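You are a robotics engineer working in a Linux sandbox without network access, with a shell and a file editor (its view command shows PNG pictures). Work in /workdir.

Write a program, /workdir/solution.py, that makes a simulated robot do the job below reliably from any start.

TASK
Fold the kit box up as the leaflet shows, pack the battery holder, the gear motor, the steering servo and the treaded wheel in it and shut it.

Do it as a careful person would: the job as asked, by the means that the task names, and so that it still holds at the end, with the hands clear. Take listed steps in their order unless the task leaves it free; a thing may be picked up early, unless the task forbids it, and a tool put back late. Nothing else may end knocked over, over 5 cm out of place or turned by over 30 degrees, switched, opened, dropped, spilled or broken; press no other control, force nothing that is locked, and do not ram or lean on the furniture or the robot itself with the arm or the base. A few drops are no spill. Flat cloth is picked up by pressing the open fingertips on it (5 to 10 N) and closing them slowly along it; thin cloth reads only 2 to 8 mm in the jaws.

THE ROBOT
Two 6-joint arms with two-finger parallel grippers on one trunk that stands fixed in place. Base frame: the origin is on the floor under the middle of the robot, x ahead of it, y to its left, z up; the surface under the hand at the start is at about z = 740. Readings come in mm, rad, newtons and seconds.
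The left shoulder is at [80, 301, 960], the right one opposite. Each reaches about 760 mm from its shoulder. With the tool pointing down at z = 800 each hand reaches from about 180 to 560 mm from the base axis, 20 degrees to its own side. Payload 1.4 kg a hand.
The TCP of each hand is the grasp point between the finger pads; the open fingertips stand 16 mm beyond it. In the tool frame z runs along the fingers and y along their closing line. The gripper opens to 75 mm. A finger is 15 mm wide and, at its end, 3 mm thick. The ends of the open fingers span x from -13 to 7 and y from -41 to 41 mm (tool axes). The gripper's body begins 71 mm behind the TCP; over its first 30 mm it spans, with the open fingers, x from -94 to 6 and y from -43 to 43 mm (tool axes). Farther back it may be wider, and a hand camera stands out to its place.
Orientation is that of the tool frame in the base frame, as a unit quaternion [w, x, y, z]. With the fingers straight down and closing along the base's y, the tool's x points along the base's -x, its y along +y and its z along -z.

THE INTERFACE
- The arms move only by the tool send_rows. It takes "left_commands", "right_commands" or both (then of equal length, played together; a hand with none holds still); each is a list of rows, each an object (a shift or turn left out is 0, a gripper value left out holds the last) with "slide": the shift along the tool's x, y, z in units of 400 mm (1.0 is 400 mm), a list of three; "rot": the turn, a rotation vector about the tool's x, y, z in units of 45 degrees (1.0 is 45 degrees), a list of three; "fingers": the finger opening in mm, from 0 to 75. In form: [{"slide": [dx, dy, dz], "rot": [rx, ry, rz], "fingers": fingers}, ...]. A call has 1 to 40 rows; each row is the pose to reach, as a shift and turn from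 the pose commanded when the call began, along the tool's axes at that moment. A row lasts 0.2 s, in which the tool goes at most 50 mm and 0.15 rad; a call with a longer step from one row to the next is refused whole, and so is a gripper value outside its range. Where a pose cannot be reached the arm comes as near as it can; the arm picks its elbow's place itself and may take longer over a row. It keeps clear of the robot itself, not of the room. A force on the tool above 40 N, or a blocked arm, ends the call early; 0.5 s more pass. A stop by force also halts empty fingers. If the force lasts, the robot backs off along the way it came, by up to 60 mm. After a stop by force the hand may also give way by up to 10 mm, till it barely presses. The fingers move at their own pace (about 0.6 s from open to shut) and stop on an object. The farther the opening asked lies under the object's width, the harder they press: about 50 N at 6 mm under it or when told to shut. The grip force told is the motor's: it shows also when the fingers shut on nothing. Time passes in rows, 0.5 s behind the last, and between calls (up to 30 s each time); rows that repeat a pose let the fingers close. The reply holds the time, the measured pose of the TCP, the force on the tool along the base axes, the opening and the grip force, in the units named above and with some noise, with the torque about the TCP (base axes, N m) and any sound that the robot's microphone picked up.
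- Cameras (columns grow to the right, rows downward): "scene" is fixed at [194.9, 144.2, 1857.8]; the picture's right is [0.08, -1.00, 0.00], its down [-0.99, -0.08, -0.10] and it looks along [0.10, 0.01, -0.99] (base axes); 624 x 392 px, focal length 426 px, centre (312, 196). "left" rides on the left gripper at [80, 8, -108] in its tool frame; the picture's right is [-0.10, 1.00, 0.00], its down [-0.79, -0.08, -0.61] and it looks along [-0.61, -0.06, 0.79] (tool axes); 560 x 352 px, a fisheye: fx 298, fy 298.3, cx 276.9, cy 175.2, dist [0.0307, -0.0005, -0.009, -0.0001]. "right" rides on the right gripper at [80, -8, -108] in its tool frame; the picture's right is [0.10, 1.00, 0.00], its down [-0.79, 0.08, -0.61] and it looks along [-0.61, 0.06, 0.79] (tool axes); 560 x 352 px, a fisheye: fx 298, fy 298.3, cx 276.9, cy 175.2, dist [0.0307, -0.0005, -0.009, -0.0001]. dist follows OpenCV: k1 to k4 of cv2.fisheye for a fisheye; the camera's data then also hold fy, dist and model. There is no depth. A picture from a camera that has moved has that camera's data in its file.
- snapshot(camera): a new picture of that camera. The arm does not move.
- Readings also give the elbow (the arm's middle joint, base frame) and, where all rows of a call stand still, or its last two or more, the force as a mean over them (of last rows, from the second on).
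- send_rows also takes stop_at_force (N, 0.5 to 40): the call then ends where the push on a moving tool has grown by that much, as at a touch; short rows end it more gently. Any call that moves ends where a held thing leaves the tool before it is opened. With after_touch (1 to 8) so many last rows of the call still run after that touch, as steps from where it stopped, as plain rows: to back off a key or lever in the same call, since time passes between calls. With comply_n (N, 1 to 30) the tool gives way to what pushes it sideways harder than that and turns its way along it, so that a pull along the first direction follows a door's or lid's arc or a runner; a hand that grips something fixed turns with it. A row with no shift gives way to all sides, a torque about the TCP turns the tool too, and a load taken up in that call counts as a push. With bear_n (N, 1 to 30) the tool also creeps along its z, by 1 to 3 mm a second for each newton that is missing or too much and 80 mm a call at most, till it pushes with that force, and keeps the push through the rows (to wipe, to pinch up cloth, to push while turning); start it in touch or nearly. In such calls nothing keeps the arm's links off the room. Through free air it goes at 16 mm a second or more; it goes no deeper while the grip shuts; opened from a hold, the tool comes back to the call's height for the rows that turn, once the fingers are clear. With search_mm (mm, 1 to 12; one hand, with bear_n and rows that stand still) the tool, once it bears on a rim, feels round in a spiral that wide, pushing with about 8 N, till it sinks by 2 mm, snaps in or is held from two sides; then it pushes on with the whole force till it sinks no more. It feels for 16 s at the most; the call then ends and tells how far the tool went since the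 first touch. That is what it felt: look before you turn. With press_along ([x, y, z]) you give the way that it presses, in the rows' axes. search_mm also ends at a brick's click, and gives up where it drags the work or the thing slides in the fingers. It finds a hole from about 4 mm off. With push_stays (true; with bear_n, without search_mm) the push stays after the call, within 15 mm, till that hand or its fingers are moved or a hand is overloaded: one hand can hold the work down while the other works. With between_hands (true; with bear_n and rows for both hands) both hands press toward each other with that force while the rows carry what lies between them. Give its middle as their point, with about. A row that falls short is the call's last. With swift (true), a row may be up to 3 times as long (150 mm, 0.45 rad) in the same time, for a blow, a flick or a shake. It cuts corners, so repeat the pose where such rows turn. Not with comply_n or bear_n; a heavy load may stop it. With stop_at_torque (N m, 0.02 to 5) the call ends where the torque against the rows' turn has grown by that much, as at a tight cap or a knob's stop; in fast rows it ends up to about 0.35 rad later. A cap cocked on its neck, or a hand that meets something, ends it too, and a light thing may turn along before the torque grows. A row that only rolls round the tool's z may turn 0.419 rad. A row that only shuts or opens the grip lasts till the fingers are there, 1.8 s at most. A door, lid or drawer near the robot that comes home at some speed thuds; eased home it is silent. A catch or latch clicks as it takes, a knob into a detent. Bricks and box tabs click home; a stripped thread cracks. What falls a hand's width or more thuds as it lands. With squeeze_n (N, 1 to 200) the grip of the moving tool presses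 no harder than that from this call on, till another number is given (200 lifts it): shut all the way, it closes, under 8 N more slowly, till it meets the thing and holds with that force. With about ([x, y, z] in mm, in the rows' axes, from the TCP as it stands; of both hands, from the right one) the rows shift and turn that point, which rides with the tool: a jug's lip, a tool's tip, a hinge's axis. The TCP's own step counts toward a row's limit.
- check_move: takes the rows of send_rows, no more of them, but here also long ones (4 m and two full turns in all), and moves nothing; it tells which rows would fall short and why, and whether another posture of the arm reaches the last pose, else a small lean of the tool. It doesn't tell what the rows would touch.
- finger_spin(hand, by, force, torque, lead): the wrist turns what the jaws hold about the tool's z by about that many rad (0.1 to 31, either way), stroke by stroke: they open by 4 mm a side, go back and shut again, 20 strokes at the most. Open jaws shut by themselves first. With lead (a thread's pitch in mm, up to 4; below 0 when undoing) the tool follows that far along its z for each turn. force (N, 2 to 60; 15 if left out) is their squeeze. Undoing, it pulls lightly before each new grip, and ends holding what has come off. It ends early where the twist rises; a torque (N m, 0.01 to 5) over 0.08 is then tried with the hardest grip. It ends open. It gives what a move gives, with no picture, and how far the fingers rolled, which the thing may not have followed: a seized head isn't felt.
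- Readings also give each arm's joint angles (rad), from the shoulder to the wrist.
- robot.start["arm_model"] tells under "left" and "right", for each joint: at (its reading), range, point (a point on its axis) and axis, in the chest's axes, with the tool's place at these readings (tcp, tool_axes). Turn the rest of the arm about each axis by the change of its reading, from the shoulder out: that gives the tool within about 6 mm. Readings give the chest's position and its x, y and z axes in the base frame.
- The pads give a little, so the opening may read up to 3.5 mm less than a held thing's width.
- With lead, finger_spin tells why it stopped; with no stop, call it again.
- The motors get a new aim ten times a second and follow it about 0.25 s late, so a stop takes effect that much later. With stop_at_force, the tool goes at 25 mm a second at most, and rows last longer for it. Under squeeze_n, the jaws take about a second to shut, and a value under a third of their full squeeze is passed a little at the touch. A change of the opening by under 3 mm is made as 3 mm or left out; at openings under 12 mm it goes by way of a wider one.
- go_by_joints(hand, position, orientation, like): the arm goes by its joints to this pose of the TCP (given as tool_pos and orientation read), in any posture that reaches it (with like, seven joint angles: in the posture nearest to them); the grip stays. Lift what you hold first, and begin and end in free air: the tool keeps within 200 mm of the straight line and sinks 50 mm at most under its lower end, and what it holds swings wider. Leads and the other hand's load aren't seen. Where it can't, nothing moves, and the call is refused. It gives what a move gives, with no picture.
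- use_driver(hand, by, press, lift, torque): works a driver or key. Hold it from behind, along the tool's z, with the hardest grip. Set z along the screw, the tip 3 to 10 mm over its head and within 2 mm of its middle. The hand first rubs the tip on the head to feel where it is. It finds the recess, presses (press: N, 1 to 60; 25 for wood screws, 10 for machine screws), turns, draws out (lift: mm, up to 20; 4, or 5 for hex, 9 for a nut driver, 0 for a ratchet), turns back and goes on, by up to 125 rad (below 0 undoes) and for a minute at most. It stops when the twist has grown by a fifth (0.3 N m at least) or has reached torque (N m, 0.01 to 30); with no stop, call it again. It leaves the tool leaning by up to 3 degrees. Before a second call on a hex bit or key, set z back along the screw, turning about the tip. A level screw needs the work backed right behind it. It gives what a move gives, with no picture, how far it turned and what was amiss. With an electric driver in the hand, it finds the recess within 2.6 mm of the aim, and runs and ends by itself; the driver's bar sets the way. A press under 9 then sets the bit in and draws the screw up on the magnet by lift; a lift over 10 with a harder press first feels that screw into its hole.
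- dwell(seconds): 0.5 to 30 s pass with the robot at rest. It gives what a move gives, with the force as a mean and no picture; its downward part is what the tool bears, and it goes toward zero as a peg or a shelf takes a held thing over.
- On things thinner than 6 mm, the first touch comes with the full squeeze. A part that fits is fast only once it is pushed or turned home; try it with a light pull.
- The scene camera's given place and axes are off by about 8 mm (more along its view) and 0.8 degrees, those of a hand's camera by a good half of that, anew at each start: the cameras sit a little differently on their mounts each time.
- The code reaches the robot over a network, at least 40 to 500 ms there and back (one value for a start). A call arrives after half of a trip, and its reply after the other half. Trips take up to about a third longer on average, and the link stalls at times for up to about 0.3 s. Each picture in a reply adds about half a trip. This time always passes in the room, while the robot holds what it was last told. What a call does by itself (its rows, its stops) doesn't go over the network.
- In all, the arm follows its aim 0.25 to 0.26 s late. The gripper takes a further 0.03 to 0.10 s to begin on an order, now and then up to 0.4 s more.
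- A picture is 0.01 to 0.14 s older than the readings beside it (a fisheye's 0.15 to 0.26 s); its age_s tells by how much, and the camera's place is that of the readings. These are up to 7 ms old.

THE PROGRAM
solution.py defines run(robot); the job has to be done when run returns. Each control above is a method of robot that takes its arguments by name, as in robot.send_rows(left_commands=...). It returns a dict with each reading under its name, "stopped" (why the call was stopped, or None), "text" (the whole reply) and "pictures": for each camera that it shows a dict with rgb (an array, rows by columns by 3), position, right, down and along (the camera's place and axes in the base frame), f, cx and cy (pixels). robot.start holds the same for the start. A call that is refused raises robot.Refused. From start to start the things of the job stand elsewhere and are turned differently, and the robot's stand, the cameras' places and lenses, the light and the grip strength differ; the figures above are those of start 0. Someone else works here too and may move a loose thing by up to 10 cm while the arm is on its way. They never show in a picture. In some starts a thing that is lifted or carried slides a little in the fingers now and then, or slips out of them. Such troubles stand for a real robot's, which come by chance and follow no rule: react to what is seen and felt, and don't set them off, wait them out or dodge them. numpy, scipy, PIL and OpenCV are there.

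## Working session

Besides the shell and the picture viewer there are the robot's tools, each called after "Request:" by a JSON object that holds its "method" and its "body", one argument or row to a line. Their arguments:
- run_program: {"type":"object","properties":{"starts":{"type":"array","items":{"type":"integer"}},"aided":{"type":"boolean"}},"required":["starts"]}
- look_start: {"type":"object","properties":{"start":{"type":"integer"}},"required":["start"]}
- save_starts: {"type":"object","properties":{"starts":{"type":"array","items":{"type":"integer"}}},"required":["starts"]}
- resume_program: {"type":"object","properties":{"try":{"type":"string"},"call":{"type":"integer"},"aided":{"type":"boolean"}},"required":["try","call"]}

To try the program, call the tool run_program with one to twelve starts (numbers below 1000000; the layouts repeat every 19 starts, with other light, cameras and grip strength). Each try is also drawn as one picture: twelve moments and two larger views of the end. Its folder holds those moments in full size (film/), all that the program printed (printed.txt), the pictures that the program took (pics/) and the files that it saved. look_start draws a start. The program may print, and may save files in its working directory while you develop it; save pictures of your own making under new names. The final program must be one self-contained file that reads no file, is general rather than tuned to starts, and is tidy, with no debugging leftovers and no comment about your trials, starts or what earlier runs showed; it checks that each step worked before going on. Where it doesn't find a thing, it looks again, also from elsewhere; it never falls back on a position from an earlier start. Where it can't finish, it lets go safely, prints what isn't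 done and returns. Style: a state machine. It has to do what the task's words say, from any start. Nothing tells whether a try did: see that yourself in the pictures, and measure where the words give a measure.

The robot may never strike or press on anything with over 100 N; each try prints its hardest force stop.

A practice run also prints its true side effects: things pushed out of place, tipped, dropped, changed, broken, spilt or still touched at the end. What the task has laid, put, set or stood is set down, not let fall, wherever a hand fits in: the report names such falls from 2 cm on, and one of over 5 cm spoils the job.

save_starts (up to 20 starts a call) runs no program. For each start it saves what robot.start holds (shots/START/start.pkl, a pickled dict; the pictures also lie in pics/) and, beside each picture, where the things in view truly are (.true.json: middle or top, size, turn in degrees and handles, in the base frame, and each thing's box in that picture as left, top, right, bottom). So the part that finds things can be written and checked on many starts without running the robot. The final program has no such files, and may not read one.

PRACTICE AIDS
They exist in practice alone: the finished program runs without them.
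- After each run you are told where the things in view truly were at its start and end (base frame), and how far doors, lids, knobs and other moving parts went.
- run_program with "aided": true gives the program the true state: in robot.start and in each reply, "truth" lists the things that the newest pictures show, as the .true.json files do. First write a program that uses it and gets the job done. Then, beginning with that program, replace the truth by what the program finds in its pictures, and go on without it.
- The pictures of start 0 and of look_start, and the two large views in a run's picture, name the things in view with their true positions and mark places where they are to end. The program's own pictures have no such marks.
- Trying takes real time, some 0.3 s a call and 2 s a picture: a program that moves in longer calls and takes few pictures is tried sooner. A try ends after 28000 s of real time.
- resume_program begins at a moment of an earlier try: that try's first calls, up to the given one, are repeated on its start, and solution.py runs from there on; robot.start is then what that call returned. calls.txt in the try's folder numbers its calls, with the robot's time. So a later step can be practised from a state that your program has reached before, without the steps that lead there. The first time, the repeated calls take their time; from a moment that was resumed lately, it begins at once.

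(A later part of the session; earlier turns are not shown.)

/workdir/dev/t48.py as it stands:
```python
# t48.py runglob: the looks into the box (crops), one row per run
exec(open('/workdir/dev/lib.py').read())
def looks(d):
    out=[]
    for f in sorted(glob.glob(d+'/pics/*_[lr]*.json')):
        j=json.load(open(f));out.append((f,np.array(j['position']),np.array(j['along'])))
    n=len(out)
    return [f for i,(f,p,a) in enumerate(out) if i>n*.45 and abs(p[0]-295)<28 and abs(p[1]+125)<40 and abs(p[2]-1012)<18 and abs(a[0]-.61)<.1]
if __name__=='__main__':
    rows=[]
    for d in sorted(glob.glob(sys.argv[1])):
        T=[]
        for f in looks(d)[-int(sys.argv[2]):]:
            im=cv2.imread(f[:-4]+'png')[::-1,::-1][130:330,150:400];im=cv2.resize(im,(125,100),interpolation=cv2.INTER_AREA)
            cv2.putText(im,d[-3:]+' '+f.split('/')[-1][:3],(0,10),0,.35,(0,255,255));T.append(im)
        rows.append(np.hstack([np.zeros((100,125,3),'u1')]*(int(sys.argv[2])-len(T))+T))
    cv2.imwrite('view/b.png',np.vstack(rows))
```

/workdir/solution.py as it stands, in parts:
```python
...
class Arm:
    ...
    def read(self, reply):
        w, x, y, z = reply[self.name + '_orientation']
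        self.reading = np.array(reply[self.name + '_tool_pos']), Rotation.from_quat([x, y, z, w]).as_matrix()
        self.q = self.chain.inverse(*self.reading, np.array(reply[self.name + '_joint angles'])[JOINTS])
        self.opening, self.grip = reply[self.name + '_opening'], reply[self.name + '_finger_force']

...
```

```bash
cd /workdir; cat src/46_parts.py; cat dev/h4.py; cat b.sh
```

```text
# ---------------------------------------------------------------- carrying the parts

PADS = vec(-2, 0, 9)
GENTLE_SQUEEZE = 30
WING_EDGE = 72      # how far from the middle of the box the lid's wings come down
# Skew is the hand's turn from the part's long axis; the hand leans outward by tilt.
Grip = namedtuple('Grip', 'arm skew tilt')


def top_of(kind, part):
    top = np.array(list(product(np.linspace(-.5, .5, 9), np.linspace(-.5, .5, 7), [1])))
    top = top[norm(top[:, :2]) < .51] if kind.length == kind.width else top
    return top * [kind.length, kind.width, 18] @ rot(UP * part.yaw).T + part.at


def raised_card(box):
    return box.rim[box.rim[:, 2] > TABLE_HEIGHT + 10]


def other_things(rig, kind):
    """Points on raised card and on the other parts."""
    tops = [top_of(other, rig.parts[other.name]) for other in KINDS if other is not kind and other.name in rig.parts]
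    return np.vstack([raised_card(rig.box), *tops])


def span(kind, skew):
    """How far the fingers have to open to pass round a part."""
    off = abs(wrap(skew, 90)) * (kind.length > kind.width)
    return (kind.width if abs(wrap(skew, 180)) < 45 else kind.length) / cosd(off) + 25 * sind(off)


def gripping(grip, part):
    """The hand's pose when it holds a part."""
    return grip.arm.box.pose_from_world(part.at + UP * (10 + 6 * sind(grip.tilt)),
                                        rot(UP * (part.yaw + grip.skew)) @ rot(Y * -grip.tilt) @ DOWN)


def standoffs(turn):
    """Where the hand stops for a look on its way to a part."""
    return 35 * UP - 50 * turn[:, 2], 26 * UP


def in_sight(grip, part):
    """Whether the hand's camera sees a part past the robot's plate, from each standoff."""
    arm, (tip, turn), edge = grip.arm, gripping(grip, part), part.at - 15 * X
    rays = arm.box.to_world(tip + np.array(standoffs(turn)) + turn @ (arm.mount[0] - PADS)) - edge
    return edge[0] + rays[:, 0] / rays[:, 2] * (PLATE_HEIGHT + 20 - edge[2]) > PLATE_FRONT + 5


def has_room(grip, part, opening, things, margin):
    """Whether the arm reaches a part with this grip and the hand keeps clear of other things there."""
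    arm, (tip, turn) = grip.arm, gripping(grip, part)
    arm.point = PADS
    x, y, z = ((arm.box.from_world(things) - tip) @ turn + PADS - FINGERTIPS).T
    if np.any((-110 < z) & (z < margin) & (abs(y) < opening / 2 + 3 - .28 * z + margin)
              & (np.maximum(1.16 * z - 5, -95) - margin < x) & (x < 6 + margin)):
        return False
    if not all(arm.reaches(at, turn, opening) for at in (tip, tip + 65 * UP, tip + standoffs(turn)[0])):
        return False
    balls = arm.true_balls(arm.solve(tip, turn))[4:]
    return min(np.minimum(norm(balls[:, None] - things).min(1) - 4, balls[:, 2] - TABLE_HEIGHT) - RADII[4:]) > max(4, margin)


def grips(rig, kind, part, square):
    """The ways to take a part, the best first. Only a square grip tells well how the part will lie in the hand."""
    things, is_round = other_things(rig, kind), kind.length == kind.width
    options = []
    for arm, skew, tilt in product(rig.arms, range(0, 360, 15), (12, 22, 32) if square else (0, 12, 22, 32, 40, 45)):
        outward = (part.at - arm.chain.points[0])[:2]
        roll = abs(wrap(part.yaw + skew - atand(*outward[::-1])))
        off = abs(wrap(skew, 180)) * (not is_round)
        if roll < 110 and norm(outward) < 510 + 4.2 * tilt and off in ((0,) if square else (0, 15, 30, 90)):
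            arm.point, grip = PADS, Grip(arm, skew, tilt)
            with suppress(NoWay):
                stretch = max(0, 50 - np.degrees(arm.solve(*gripping(grip, part))[2]))
                hidden = ~in_sight(grip, part) @ [150, 20]
                failures = 30 * rig.failed_grips.count((kind.name, arm, tilt))
                options.append((1.5 * (off + stretch) + tilt + roll / 5 + norm(outward) / 10 + hidden + failures, grip))
    for _, grip in sorted(options, key=lambda option: option[0]):
        if has_room(grip, part, min(OPEN, span(kind, grip.skew) + 24), things, 3):
            yield grip


def still_there(rig, kind, grip):
    """Measures a part from close by. Tells whether it lies about where the grip was planned for."""
    planned = rig.parts[kind.name]
    part = sight(rig, Colours(HandView(grip.arm)), kind, planned.at, 160, rig.box.origin[2] + 3 * is_packed(rig, planned))
    if not part:
        rig.misses.append((kind.name, planned.at))
        raise Trouble('the %s is not where it was' % kind.name)
    turned = wrap(part.yaw - planned.yaw, 180) * (kind.length > kind.width)
    part = rig.parts[kind.name] = part._replace(yaw=planned.yaw + turned)
    tip, turn = gripping(grip, part)
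    is_in_reach = all(grip.arm.reaches(tip + UP * z, turn, spare=.4) for z in (0, 26))
    return norm(part.at - planned.at) < 20 and abs(turned) < 15 and is_in_reach


def pick_up(rig, kind, grip):
    """Closes in on a part and takes it. Tells whether this grip still suited."""
    arm = grip.arm
    park(arm.other)
    arm.point = PADS
    tip, turn = gripping(grip, rig.parts[kind.name])
    far, close = standoffs(turn)
    arm.travel(tip + far, turn, fingers=OPEN)
    # From a hand that leans far, the closer view would be too flat to be of use.
    for _ in range(2 if grip.tilt < 30 and in_sight(grip, rig.parts[kind.name])[1] else 1):
        if not still_there(rig, kind, grip):
            return False
        tip, turn = gripping(grip, rig.parts[kind.name])
        arm.to(tip + close, turn, fingers=min(OPEN, span(kind, grip.skew) + 24)).settle()
    arm.to(tip, step=9).wait(2).go()
    rig.check(norm(arm.tip - tip) < 9, 'the fingers do not get round the %s' % kind.name)
    arm.wait(2, fingers=0).go(GENTLE_SQUEEZE)
    narrowest = 12 if kind.name in rig.tumbled else kind.width - 9
    rig.check(narrowest < arm.opening < span(kind, grip.skew) + 10, 'the %s is not held well' % kind.name)
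    arm.carrying = tip, turn
    rig.set_down -= {kind.name}
    return True


def put_down(rig, kind, grip, goal):
    arm, (tip, turn), narrowest = grip.arm, gripping(grip, goal), min(grip.arm.opening, kind.width) - 9
    into_box = is_packed(rig, goal)
    arm.travel(tip + (58 if into_box else 20) * UP, turn, above=77 if into_box else 42).settle()
    rig.check(arm.opening > narrowest, 'the %s has slipped out' % kind.name)
    if not into_box:
        arm.carrying = tip, turn
    arm.to(tip + 10 * UP, step=16).to(tip, push=-2 * UP, step=5).wait(1).to().go()
    rig.check(arm.opening > narrowest, 'the %s has slipped out' % kind.name)
    arm.carrying, rig.parts[kind.name] = None, goal
    rig.set_down |= {kind.name}
    arm.wait(2, fingers=arm.opening + (8 if into_box else 24)).go(FULL_SQUEEZE)
    arm.by(15 * UP, step=8).by(50 * UP).go()


def note_failure(rig, kind, grip):
    """Notes a grip that did not come about, or the place at which a part slipped out of it."""
    arm = grip.arm
    if not arm.carrying:
        rig.failed_grips.append((kind.name, arm, grip.tilt))
    elif arm.opening < 10:
        rig.tumbled.add(kind.name)
        rig.last_seen[kind.name] = rig.parts.pop(kind.name)._replace(at=rig.box.to_world(vec(*arm.tip[:2], 0)))


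def move_part(rig, kind, goals, square=False):
    """Carries a part to the first of the goals that some grip allows; tells whether there was one."""
    for _ in range(6):
        things = other_things(rig, kind)
        ways = ((grip, goal) for grip in grips(rig, kind, rig.parts[kind.name], square) for goal in goals(grip)
                if has_room(grip, goal, span(kind, grip.skew) + 8, things, 0))
        grip, goal = next(ways, (None, None))
        if grip is None:
            return False
        try:
            if pick_up(rig, kind, grip):
                put_down(rig, kind, grip, goal)
                return True
        except Trouble:
            note_failure(rig, kind, grip)
            raise
    raise Trouble('the %s does not stay where it is' % kind.name)


def distance_to(area, points):
    return sample(cv2.distanceTransform(1 - area, cv2.DIST_L2, 5) * CELL, cells(points)).ravel()


def from_shoulder(rig, part):
    """The level line to a part from the nearer shoulder."""
    return min(((part.at - arm.chain.points[0]) * [1, 1, 0] for arm in rig.arms), key=norm)


def loose_parts(rig, but=None):
    """The kinds and places of the parts on the table, the farthest first."""
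    parts = [(kind, rig.parts[kind.name]) for kind in KINDS if kind is not but and kind.name in rig.parts]
    return sorted((pair for pair in parts if not is_packed(rig, pair[1])), key=lambda pair: -norm(from_shoulder(rig, pair[1])))


def move_aside(rig, kind, area, suits=lambda grip, part: True):
    """Moves a part to the nearest free spot within easy reach that lies outside an area of the table, if it can."""
    spots, part = GRID[::5, ::5].reshape(-1, 3), rig.parts[kind.name]
    spots = spots[(distance_to(area, spots) > 60) & (rig.table.support(spots) > 60)]
    # A far part is taken with a leaning hand, which needs room in front of it.
    lanes = [other.at - line * share for _, other in loose_parts(rig, kind)
             if norm(line := from_shoulder(rig, other)) > 500 for share in (.1, .2, .3)]
    spots = spots[norm((spots[:, None] - np.vstack([other_things(rig, kind), *lanes]))[..., :2]).min(1) > 65]

    def goals(grip):
        outward = (spots - grip.arm.chain.points[0])[:, :2]
        cost = norm(spots - part.at) + 3 * np.maximum([abs(norm(outward) - 345) - 105, abs(spots[:, 1]) - 400], 0).sum(0)
        order = np.argsort(cost)
        for i in *order[:30], *order[30::6]:
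            goal = Sighting(vec(*spots[i, :2], part.at[2]), atand(*outward[i, ::-1]) - grip.skew, 0)
            if any(suits(square, goal) for square in grips(rig, kind, goal, True)):
                yield goal

    return move_part(rig, kind, goals)


def lay_aside(rig, kind, area, suits):
    """Moves a part aside, if need be after its neighbours."""
    at = rig.parts[kind.name].at
    neighbours = sorted((norm(part.at - at), other) for other, part in loose_parts(rig, kind) if norm(part.at - at) < 230)
    while not move_aside(rig, kind, area, suits):
        if not neighbours:
            raise NoWay('the %s cannot be moved to a better place' % kind.name)
        move_aside(rig, neighbours.pop(0)[1], area | (norm(GRID - at) < 180))


def is_packed(rig, part):
    return part is not None and all(abs(rig.box.from_world(part.at))[:2] < [78, 72])


def is_stowed(rig, kind):
    """Whether a part lies in a corner of the box, clear of the other corners and of where the wings come down."""
    top = rig.box.from_world(top_of(kind, rig.parts[kind.name]))[:, :2]
    return all(abs(top).max(0) < [WING_EDGE, 68]) and all((top * np.sign(top.mean(0))).min(0) > [-15, -5])


def slots(rig, kind, grip):
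    """The free corners of the box; a long and a short part share each of its two rows."""
    box = rig.box
    packed = [(other, box.from_world(part.at)) for other in KINDS
              if other is not kind and is_packed(rig, part := rig.parts.get(other.name))]
    first = 1 if grip.arm is rig.rear else -1
    for row, end in product((first, -first), (1, -1)):
        beside = [(other, at[0] * end) for other, at in packed if at[1] * row > 0]
        if not any(x > 0 or (other.length > 60) == (kind.length > 60) for other, x in beside):
            x = max((WING_EDGE + x + other.length / 2) / 2 for other, x in beside) if beside else WING_EDGE - 9 - kind.length / 2
            at = vec(end * x, row * (52 - kind.width / 2), 3)
            yield Sighting(box.to_world(at), atand(*box.axes[1::-1, 0]) - grip.skew, 0)


def look_inside(rig):
    """Notes where the parts in the box lie, and returns their names."""
    colours, middle = Colours(inspect(rig, -10).in_world()), rig.box.origin
    inside = {kind.name: part for kind in KINDS if (part := sight(rig, colours, kind, middle, 110, middle[2] + 3))}
    rig.parts.update(inside)
    return list(inside)


def pack_part(rig, kind):
    """Sets a part down in a free corner of the box. One that has fallen in is taken up and set down anew."""
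    def corners(grip):
        return slots(rig, kind, grip)

    def packable(grip, _):
        return any(has_room(grip, slot, kind.width + 8, other_things(rig, kind), 0) for slot in corners(grip))

    for _ in range(3):
        rig.check(kind.name in rig.parts, 'the %s is not to be seen' % kind.name)
        if is_stowed(rig, kind) and kind.name in rig.set_down:
            return
        is_inside = is_packed(rig, rig.parts[kind.name])
        if move_part(rig, kind, corners, square=True) or is_inside and move_part(rig, kind, corners):
            rig.check(kind.name in look_inside(rig), 'the %s does not show in the box' % kind.name)
        elif not is_inside:
            lay_aside(rig, kind, rig.box.footprint, packable)
    rig.check(is_packed(rig, rig.parts.get(kind.name)), 'the %s is not in the box' % kind.name)


_pd = put_down
def put_down(rig, kind, grip, goal):
    if is_packed(rig, goal) and kind.name not in DEV:
        DEV[kind.name] = 1; a = grip.arm; tip, turn = gripping(grip, goal)
        a.travel(tip + 58 * UP, turn, above=77).settle().wait(3, fingers=a.opening + 8).wait(4, fingers=0).go(); raise Trouble('test drop ' + kind.name)
    _pd(rig, kind, grip, goal); say('   set down', kind.name)
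STOP = 9
# b.sh [run cp]: dev build
cd /workdir; cat src/*.py dev/log.py dev/e2.py > solution.py
if [ -n "$1" ]; then echo "RESUME = '$(cat runs/$1*/cp_$(printf %03d $2).txt)'" >> solution.py; else echo "RESUME = None" >> solution.py; fi
echo "UNTIL = '$UNTIL'; STOP = ${STOP:-STOP}; FIRST = '${FIRST:-work}'" >> solution.py
```

```bash
cd /workdir; grep -n "" runs/119_start138/out.txt | sed -n '/== pack/,/== shut/p' | cut -c1-200 | head -90; ls runs/119_start138; ls runs/119_start138/pics | wc -l
```

```text
L053.pkl
L057.pkl
L060.pkl
L062.pkl
L064.pkl
L067.pkl
L070.pkl
L079.pkl
L089.pkl
L098.pkl
L108.pkl
L110.pkl
L123.pkl
L131.pkl
L140.pkl
L149.pkl
L151.pkl
L162.pkl
L166.pkl
L175.pkl
L186.pkl
L201.pkl
L225.pkl
L245.pkl
L249.pkl
L258.pkl
L271.pkl
L273.pkl
L275.pkl
L278.pkl
L281.pkl
L292.pkl
L300.pkl
L302.pkl
L310.pkl
L318.pkl
L327.pkl
L329.pkl
L340.pkl
L353.pkl
L355.pkl
L374.pkl
L376.pkl
L414.pkl
L432.pkl
L445.pkl
L460.pkl
L497.pkl
L535.pkl
L580.pkl
calls.txt
cp_067.txt
cp_149.txt
cp_186.txt
cp_245.txt
cp_278.txt
cp_353.txt
cp_374.txt
cp_412.txt
cp_495.txt
cp_533.txt
cp_578.txt
cp_580.txt
cp_605.txt
cp_625.txt
cp_647.txt
cp_667.txt
film
film.png
look020l2.png
look020l4.png
look020l6.png
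look020l8.png
look020r1.png
look020r3.png
look020r5.png
look020r7.png
look053r.png
look057l.png
look060l.png
look062r.png
look064l.png
look067l.png
look070l.png
look079l.png
look089l.png
look098l.png
look108l.png
look110l.png
look123l.png
look131l.png
look140l.png
look149l.png
look151l.png
look162l.png
look166l.png
look175l.png
look186l.png
look201l.png
look225l.png
look245l.png
look249l.png
look258l.png
look271l.png
look273r.png
look275l.png
look278l.png
look281r.png
look292r.png
look300r.png
look302r.png
look310r.png
look318r.png
look327r.png
look329r.png
look340r.png
look353r.png
look355r.png
look374l.png
look376l.png
look412l53.png
look412l54.png
look412l56.png
look412l57.png
look412r52.png
look412r55.png
look412r58.png
look414l.png
look432l.png
look445l.png
look460l.png
look495l64.png
look495l65.png
look495l67.png
look495r63.png
look495r66.png
look495r68.png
look497l.png
look533l71.png
look533l72.png
look533l75.png
look533l77.png
look533r70.png
look533r73.png
look533r74.png
look533r76.png
look535l.png
look578l80.png
look578l81.png
look578l84.png
look578l85.png
look578r79.png
look578r82.png
look578r83.png
look580l.png
look605l88.png
look605l89.png
look605l92.png
look605l93.png
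look605r87.png
look605r90.png
look605r91.png
look625l95.png
look625l96.png
look625l98.png
look625r94.png
look625r97.png
look625r99.png
look647l101.png
look647l102.png
look647l104.png
look647l107.png
look647r100.png
look647r103.png
look647r105.png
look647r106.png
look667l109.png
look667l110.png
look667l113.png
look667l114.png
look667r108.png
look667r111.png
look667r112.png
out.txt
pics
printed.txt
solution.py
st_l.png
st_r.png
st_s.png
286
```

```bash
cd /workdir; cat src/70_run.py; cat dev/mo.py; cat dev/t50.py
```

```text
# ---------------------------------------------------------------- the steps of the job

def fold_sides(rig):
    park(rig.rear)
    for name, at, out, tilt in ('side-', (-86.5, -50), -X, 36), ('side+', (86.5, -20), X, 40):
        crease_in_stages(rig, rig.fore, Crease(rig.box, name, at, out, 47.5, 90), 83, 6, tilt)


def fold_ears(rig, names, held_at, press, first):
    for name in names:
        if rig.box.angles[name] < EAR_HALF_IN + 12:
            if not rig.rear.last.load.any():
                hold_down(rig.rear, held_at, LEANING, press)
            turn_ear(rig, rig.fore, name, first)
    lift_off(rig.rear)
    inspect(rig, PANELS[names[0]][1][1] / 3 - 20)


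def fold_front_ears(rig):
    crease_in_stages(rig, rig.fore, Crease(rig.box, 'inner', (-25, -136.6), -Y, 44, 0), 15, 2)
    fold_ears(rig, FRONT_EARS, (0, 150), 25, 12)


def fold_front(rig):
    box = rig.box

    def held_at(y, *works):
        hold_down(rig.rear, (0, y), LEANING, 22, -4 * Y)
        for work in works:
            work(rig, rig.fore)
        lift_off(rig.rear)

    park(rig.fore)
    if box.angles['front'] < 22:
        held_at(25, lift_front)
    if box.angles['top'] + box.angles['inner'] < 48:
        held_at(235, crease_top)
    if box.angles['front'] < 80 or 'click' not in rig.heard:
        rig.heard = ''
        held_at(30, roll_front, seat_tabs)
    inspect(rig, -45, {'front': 50, 'top': 50, 'inner': 55})
    rig.check(box.angles['front'] > 80, 'the front wall does not stay up')


def fold_back_ears(rig):
    fold_ears(rig, BACK_EARS, (0, 265), 22, 20)


def fold_wings(rig):
    park(rig.fore)
    crease_in_stages(rig, rig.rear, Crease(rig.box, 'flap', (20, 282.5), Y, 38.7, 0), 47, 3, 38, (110, 110))
    for name, at, out in ('wing+', (82.5, 220), X), ('wing-', (-82.5, 220), -X):
        crease_in_stages(rig, rig.rear, Crease(rig.box, name, at, out, 38.7, -90), 88, 5, 38, (178, 178))


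def fold_back(rig):
    if rig.box.angles['back'] < 10:
        lift_lid(rig, rig.rear)
    else:
        hold_floor(rig.fore)
    raise_back(rig, rig.rear)
    lift_off(rig.fore)
    inspect(rig, -10, {'back': 15})
    rig.check(rig.box.angles['back'] > 28, 'the back wall does not stay up')


def pack(rig):
    look_inside(rig)
    for kind in KINDS:
        pack_part(rig, kind)


def is_shut(box):
    return box.angles['back'] + box.angles['lid'] > 168


def shut(rig):
    if is_shut(rig.box):
        rig.fore.travel(vec(0, -52, 95), pitched(15), fingers=0)
    else:
        lower_lid(rig)
        tuck_flap(rig)
    press_lid(rig)
    inspect(rig, -70, *LID_STAGES[-3:-1], height=190)
    rig.check(is_shut(rig.box), 'the lid does not stay shut')


def any_of(*names):
    return [{name: angle} for name in names for angle in (10, 35, 60, 88)]


def stages(names, *angles):
    return [dict(zip(names, stage)) for stage in angles]


# Places of the box (x, y, yaw) that suit the two arms best, for work on its front half and on its lid.
FOR_FRONT, FOR_LID = (386, -170, 3), (392, -90, 3)
FRONT_STAGES = stages(('front', 'top', 'inner'), (5, 0, 20), (34, 0, 22), (36, 25, 17), (36, 48, 17), (50, 50, 55), (89, 75, 100))
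LID_STAGES = stages(('back', 'lid', 'flap'), (0, 0, 60), (16, 0, 50), (41, 0, 50), (48, 22, 50), (48, 45, 45), (84, 67, 55),
                    (88, 94, 85))
# The guesses of a step are the crease angles that it may leave behind when it is broken off.
Step = namedtuple('Step', 'title work station guesses')
STEPS = [Step('folding the sides up', fold_sides, FOR_FRONT, any_of(*SIDES)),
         Step('folding the front ears in', fold_front_ears, FOR_FRONT, stages(['inner'], [0], [22])),
         Step('rolling the front wall over the ears', fold_front, FOR_FRONT, FRONT_STAGES),
         Step('folding the back ears in', fold_back_ears, FOR_FRONT, []),
         Step('creasing the wings and the flap', fold_wings, FOR_LID, any_of(*WINGS, 'flap')),
         Step('folding the back wall up', fold_back, FOR_LID, LID_STAGES[:4]),
         Step('packing the parts', pack, None, []),
         Step('shutting the lid', shut, FOR_LID, LID_STAGES[2:])]
MOST_TROUBLES = 6      # in one step


def set_back(arm):
    """Sets a carried part down where it was taken from, or else where it is."""
    try:
        tip, turn = arm.carrying
        arm.travel(tip + 20 * UP, turn).to(tip, step=6).wait(1).go()
    except Trouble:
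        arm.rows = []
        arm.to(vec(*arm.aim[:2], 14), step=8).wait(1).go()


def let_go(rig):
    """Takes the load off both hands, the higher one first, sets down what they carry, opens them and lifts them clear."""
    def rise(arm):
        arm.carrying, arm.point = None, FINGERTIPS
        arm.wait(2, fingers=min(OPEN, arm.opening + 16)).go(FULL_SQUEEZE)
        if (along := arm.pose()[1][:, 2])[2] > -cosd(43):
            with suppress(NoWay):
                arm.by(-70 * along, step=15)
            arm.go()
        for height in range(int(arm.aim[2]) + 20, 110, 20):
            arm.to(vec(*arm.aim[:2], height)).go()

    for arm in sorted(rig.arms, key=lambda arm: -arm.tip[2]):
        for move in [lambda arm: arm.to().go()] + [set_back] * bool(arm.carrying and arm.opening > 10) + [rise]:
            arm.rows, arm.other.rows = [], []
            with suppress(Trouble):
                move(arm)
        arm.rows = []


class Job:
    """The state machine. Each state does its part and returns the next; any trouble leads to recover."""

    def __init__(self, robot):
        self.rig, self.steps, self.troubles = Rig(robot), list(STEPS), []

    def survey(self):
        box, guesses = self.rig.box, self.steps[0].guesses if self.troubles else []
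        box.expect({name: box.angles[name] for guess in guesses for name in guess}, 12)
        survey(self.rig, np.roll([0, 15, -15], min(0, 1 - len(self.troubles))), guesses)
        return self.position

    def position(self):
        if self.steps[0].station and self.rig.box.angles['back'] < 8:
            bring_to_station(self.rig, self.steps)
        return self.work

    def work(self):
        self.steps[0].work(self.rig)
        self.steps, self.troubles = self.steps[1:], []
        return self.position if self.steps else self.finish

    def recover(self):
        let_go(self.rig)
        return self.survey if len(self.troubles) <= MOST_TROUBLES else self.finish

    def finish(self):
        for arm in self.rig.arms:
            with suppress(Trouble):
                park(arm)
        if self.steps:
            print('Not done: %s. Last trouble: %s.' % (', '.join(step.title for step in self.steps), self.troubles[-1]))
        else:
            print('The box is folded, packed and shut.')


def run(robot):
    job = Job(robot)
    state = job.survey
    while state:
        try:
            state = state()
        except Trouble as trouble:
            print('Trouble while %s: %s.' % (job.steps[0].title, trouble))
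            job.troubles.append(str(trouble))
            state = job.recover
#!/usr/bin/env python3
# montage: mo.py out cols scale rot files...
import sys,cv2,numpy as np,os
out,cols,sc,rot=sys.argv[1],int(sys.argv[2]),float(sys.argv[3]),int(sys.argv[4])
ims=[]
for f in sys.argv[5:]:
    im=cv2.imread(f)
    if rot and 'scene' not in f and 'film' not in f: im=np.ascontiguousarray(im[::-1,::-1])
    im=cv2.resize(im,(int(560*sc),int(352*sc)),interpolation=cv2.INTER_CUBIC if sc>1 else cv2.INTER_AREA)
    cv2.putText(im,os.path.basename(f)[:-4],(3,14),0,0.45,(0,255,255),1);ims.append(im)
while len(ims)%cols: ims.append(ims[0]*0)
cv2.imwrite('view/'+out+'.png',np.vstack([np.hstack(ims[i:i+cols]) for i in range(0,len(ims),cols)]))
exec(open('/workdir/dev/t48.py').read().split("if __name__")[0].replace('abs(p[1]+125)','abs(abs(p[1])-125)'))
T=[]
for d in sorted(glob.glob(sys.argv[1])):
    f=looks(d)[-1];im=cv2.imread(f[:-4]+'png')[::-1,::-1][152:352,170:390];im=cv2.resize(im,(165,150),interpolation=cv2.INTER_AREA)
    cv2.putText(im,d[-3:]+' '+f.split('/')[-1][:3],(0,10),0,.4,(0,255,255));T.append(im)
T+=[T[0]*0]*(-len(T)%6)
cv2.imwrite('view/b.png',np.vstack([np.hstack(T[i:i+6]) for i in range(0,len(T),6)]))
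```

```bash
cd /workdir; n=$(grep -n "test drop battery" runs/119_start138/out.txt | head -1 | cut -d: -f1); tail -n +$n runs/119_start138/out.txt | grep -E "box|^==|^!!|set down|inside|station" | cut -c1-170 | head -50
```

```text
!! TROUBLE pack test drop battery holder ['pack', 'pack_part', 'move_part', 'put_down'] 
L412 r take_stock 364/0.77/-242 d-118,-78,3 r0,0,25 boxerr-37,-4,-0 be- 87~3(93) be+ 88~3(93)
L412 l take_stock 273/0.96/-140 d-37,6,2 r0,0,0 boxerr-9,-5,-3 be- 87~3(93)
L412 l take_stock 289/1.00/-209 d-6,-1,1 r0,0,2 boxerr-7,-4,-3 be- 87~3(93)
L412 r take_stock 411/0.98/-361 d-15,4,1 r0,0,2 boxerr-2,-3,-3 be- 87~3(93)
L412 l take_stock 254/0.99/-165 d3,0,0 r0,0,1 boxerr-3,-3,-3 be- 87~3(93)
L412 l take_stock 107/0.99/12 d-1,2,0 r1,0,1 boxerr-3,-2,-3 be- 87~3(93)
L412 r take_stock 309/0.99/-238 d-9,0,1 r-1,1,1 boxerr-3,-1,-2 be- 87~3(93) s+ 93~2(89)
== CP 412 pack sag 1,-1,1,0,1,0 -1,2,-1,0,0,-1
L414 l inspect 178/0.99/-23 d-3,0,-1 r0,0,1 boxerr-2,-1,-2 be- 87~3(93)
   inside holder 29,42,80
*420 l pick_up 37,45,17 e-1,1,1 r0,0,0 F0,1,-2 o34/27 be+=102 box=392,104,741,175,0 holder=417,54,752,163,0
*421 l put_down 31,36,75 e-6,-3,-5 r-1,1,0 F2,1,-0 o34/27 box=369,108,796,-167,1 holder=407,68,805,-180,1
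*427 l put_down 31,36,75 e-2,-1,-1 r0,0,0 F1,0,2 o34/25 box=374,106,798,-169,1 holder=410,65,808,179,1
*428 l put_down 31,36,17 e-3,-3,1 r0,0,-0 F2,1,-1 o34/26 box=374,107,742,-169,0 holder=409,66,753,179,0
   set down battery holder
L432 l inspect 188/1.00/-20 d18,5,-0 r0,0,17 boxerr4,5,358 be- 87~3(93)
   inside holder 25,48,83
*438 l put_down 31,36,75 e-4,-3,-5 r0,1,0 F1,0,0 o34/27 box=365,118,797,-159,1 holder=407,85,806,-169,1
*439 l put_down 31,36,75 e-2,0,-2 r0,1,0 F1,1,2 o34/27 box=366,116,798,-158,1 holder=409,83,808,-168,1
*440 l put_down 31,36,75 e-1,0,-1 r0,0,-0 F0,0,2 o34/27 box=368,116,799,-158,1
*441 l put_down 31,36,17 e-2,-3,-0 r0,0,-0 F1,-1,-1 o34/27 back=37 box=366,119,742,-158,1 holder=409,86,752,-168,1
   set down battery holder
L445 l inspect 182/0.97/-54 d9,6,-0 r0,0,11 boxerr4,1,358 be- 87~3(93) top 76~2(80)
   inside holder 26,46,81
   set down battery holder
L460 l inspect 172/0.91/-58 d1,-2,-0 r0,0,0 boxerr3,0,358 be- 87~3(93) top 75~2(80)
   inside holder 29,29,80
!! TROUBLE pack test drop gear motor ['pack', 'pack_part', 'move_part', 'put_down'] 
L495 r take_stock 348/0.95/-287 d-7,-17,1 r0,0,-0 boxerr7,4,358 be- 87~3(93) top 75~2(80)
L495 l take_stock 329/0.96/-254 d7,-2,-0 r0,-1,0 boxerr3,2,358 be- 87~3(93) top 75~2(80)
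L495 l take_stock 258/1.00/-129 d2,0,1 r0,0,-0 boxerr2,2,358 be- 87~3(93) top 75~2(80)
L495 r take_stock 271/0.92/-178 d-2,0,0 r0,0,-0 boxerr3,3,358 be- 87~3(93) top 75~2(80)
L495 l take_stock 235/0.93/-118 d0,-2,-0 r-1,0,-0 boxerr3,2,358 be- 87~3(93) top 75~2(80)
L495 r take_stock 234/0.90/-163 d1,0,3 r-1,1,0 boxerr3,2,358 be- 87~3(93) top 75~2(80)
== CP 495 pack sag -1,0,-1,-1,1,-1 0,0,2,-1,1,-0
L497 l inspect 170/0.90/-48 d2,-2,-0 r0,0,-0 boxerr3,1,358 be- 87~3(93) top 74~2(80)
   inside holder 28,30,80 motor 26,-49,115
!! TROUBLE pack test drop steering servo ['pack', 'pack_part', 'move_part', 'put_down'] 
L533 r take_stock 406/0.96/-300 d56,73,0 r0,0,-25 boxerr-2,-13,358 be- 87~3(93) top 75~2(80) lid 4~2(-0)
L533 l take_stock 246/0.99/-145 d-3,6,0 r1,0,0 boxerr-1,-9,358 be- 87~3(93) top 75~2(80) lid 4~2(-0)
L533 l take_stock 316/0.97/-241 d-1,7,-0 r1,0,0 boxerr-2,-6,358 be- 87~3(93) top 75~2(80) lid 4~2(-0)
L533 r take_stock 274/1.00/-234 d-5,4,1 r0,0,-0 boxerr0,-5,358 be- 87~3(93) top 75~2(80)
L533 r take_stock 288/1.00/-235 d-2,2,2 r0,0,-0 boxerr0,-4,358 be- 87~3(93) s+ 94~2(89) top 74~2(80)
L533 l take_stock 158/0.96/-48 d-3,3,-1 r1,1,0 boxerr0,-3,358 be- 87~3(93) top 74~2(80)
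L533 r take_stock 213/0.80/-146 d-1,2,2 r0,0,-0 boxerr1,-2,358 be- 87~3(93) s+ 93~2(89) top 74~2(80)
L533 l take_stock 227/0.94/-108 d-2,0,-1 r0,0,0 boxerr1,-2,358 be- 87~3(93) top 74~2(80)
== CP 533 pack sag -2,-1,0,1,0,-1 1,0,0,-2,1,0
L535 l inspect 174/0.91/8 d0,0,-1 r0,0,-0 boxerr1,-2,358 be- 87~3(93) top 74~2(80)
   inside holder 29,30,80 motor 26,-48,118 servo -39,-34,60
```

```bash
cd /workdir; tail -2 runs/119_start135/calls.txt | cut -c1-150; printf 'def run(robot):\n    robot.dwell(seconds=0.5)\n' > solution.py
```

```text
542 1290.5 s snapshot
543 1294.3 s send_rows
```

Request:
{"method": "resume_program", "body": {
  "try": "119_start135",
  "call": 543
}}

```text
start 135: the program ran to its end; ended at 1295 s after 1 calls; force stops 0; side effects: kit cells was dropped, not set down; battery holder was let fall 6 cm into its place; treaded wheel was let fall 4 cm into its place; picture: runs/120_start135/film.png
truly, at the start (base frame, mm): kit box middle [323.0, -131.0, 741.0], turned -7.0 degrees; battery holder middle [563.0, -464.0, 749.0], turned 145.0 degrees; kit box inside top [323.0, -130.0, 743.0], turned -7.0 degrees; gear motor middle [315.0, 368.0, 749.0], turned 47.0 degrees; steering servo middle [460.0, 205.0, 749.0], turned 104.0 degrees; treaded wheel middle [378.0, -428.0, 749.0], turned 46.0 degrees; kit box wall top middle [307.0, -263.0, 741.0], turned to -0.0 degrees (shut 90.0, open 0.0); kit box inner wall middle [303.0, -290.0, 741.0], turned to 0.0 degrees (shut 90.0, open 0.0); kit box front wall middle [310.0, -236.0, 741.0], turned to -0.0 degrees (shut 90.0, open 0.0); kit box left front ear middle [200.0, -225.0, 741.0], turned to -0.0 degrees (shut 90.0, open 0.0); kit box right front ear middle [420.0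, -251.0, 741.0], turned to -0.0 degrees (shut 90.0, open 0.0); kit box left side middle [213.0, -118.0, 741.0], turned to 0.0 degrees (shut 90.0, open 0.0); kit box right side middle [433.0, -145.0, 741.0], turned to 0.0 degrees (shut 90.0, open 0.0); kit box lid flap middle [359.0, 169.0, 741.0], turned to 0.0 degrees (shut 90.0, open 0.0); kit box back wall middle [335.0, -26.0, 741.0], turned to -0.0 degrees (shut 90.0, open 0.0); kit box left back ear middle [226.0, -13.0, 741.0], turned to 0.0 degrees (shut 90.0, open 0.0)
truly, at the end (base frame, mm): kit box middle [399.0, -109.0, 741.0], turned 2.0 degrees; battery holder middle [430.0, -144.0, 752.0], turned -178.0 degrees; kit box inside top [399.0, -107.0, 743.0], turned 2.0 degrees; gear motor middle [423.0, -72.0, 752.0], turned 5.0 degrees; steering servo middle [362.0, -144.0, 752.0], turned -177.0 degrees; kit box wall top middle [402.0, -187.0, 790.0], turned to 79.9 degrees (shut 90.0, open 0.0); kit box front wall middle [402.0, -190.0, 766.0], turned to 89.5 degrees (shut 90.0, open 0.0); kit box lid flap middle [402.0, -179.0, 763.0], turned to 84.8 degrees (shut 90.0, open 0.0); kit box left side middle [313.0, -111.0, 766.0], turned to 89.7 degrees (shut 90.0, open 0.0); kit box left lid wing middle [321.0, -106.0, 768.0], turned to 101.8 degrees (shut 90.0, open 0.0); kit box lid middle [399.0, -102.0, 786.0], turned to 94.9 degrees (shut 90.0, open 0.0); kit box right front ear middle [459.0, -185.0, 766.0], turned to 89.6 degrees (shut 90.0, open 0.0); kit box left back ear middle [337.0, -32.0, 766.0], turned to 89.8 degrees (shut 90.0, open 0.0); kit box right lid wing middle [478.0, -101.0, 768.0], turned to 101.8 degrees (shut 90.0, open 0.0); kit box right side middle [486.0, -106.0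, 766.0], turned to 89.7 degrees (shut 90.0, open 0.0); kit box back wall middle [397.0, -26.0, 766.0], turned to 87.6 degrees (shut 90.0, open 0.0)
truly, parts that move: kit box wall top turns from 90 (shut) to 0 (open) degrees: -0 at the start, -0 to 97.8 on the way, 79.9 at the end; kit box inner wall turns from 90 (shut) to 0 (open) degrees: 0 at the start, -0.1 to 111.5 on the way, 99.2 at the end; kit box front wall turns from 90 (shut) to 0 (open) degrees: -0 at the start, -0.1 to 90.8 on the way, 89.5 at the end; kit box left front ear turns from 90 (shut) to 0 (open) degrees: -0 at the start, -36.6 to 166.3 on the way, 89.6 at the end; kit box right front ear turns from 90 (shut) to 0 (open) degrees: -0 at the start, -58.4 to 162 on the way, 89.6 at the end; kit box left side turns from 90 (shut) to 0 (open) degrees: 0 at the start, 0 to 150.9 on the way, 89.7 at the end; kit box right side turns from 90 (shut) to 0 (open) degrees: 0 at the start, 0 to 155.4 on the way, 89.7 at the end; kit box lid flap turns from 90 (shut) to 0 (open) degrees: 0 at the start, 0 to 110.4 on the way, 84.8 at the end
```

```bash
cd /workdir; python3 - <<'E'
import glob
final=open('final_116.py').read()
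files=sorted(glob.glob('src/*.py')); T=[open(f).read() for f in files]
heads=[t[:160] for t in T]; pos=[final.index(h) for h in heads]+[len(final)]
assert pos==sorted(pos)
for f,t,a,b in zip(files,T,pos,pos[1:]):
    if final[a:b]!=t: print('revert',f); open(f,'w').write(final[a:b])
E
cat src/*.py > solution.py; cmp solution.py final_116.py && echo same; wc solution.py; grep -nE "open\(|pickle|truth|DEV|say\(|import " solution.py
```

```text
revert src/40_arm.py
revert src/46_parts.py
same
  2144  12962 101042 solution.py
6:import re
7:from collections import namedtuple
8:from contextlib import suppress
9:from copy import copy, deepcopy
10:from functools import cached_property
11:from itertools import groupby, product
13:import cv2
14:import numpy as np
15:from scipy.linalg import block_diag
16:from scipy.optimize import least_squares
17:from scipy.spatial.transform import Rotation
```

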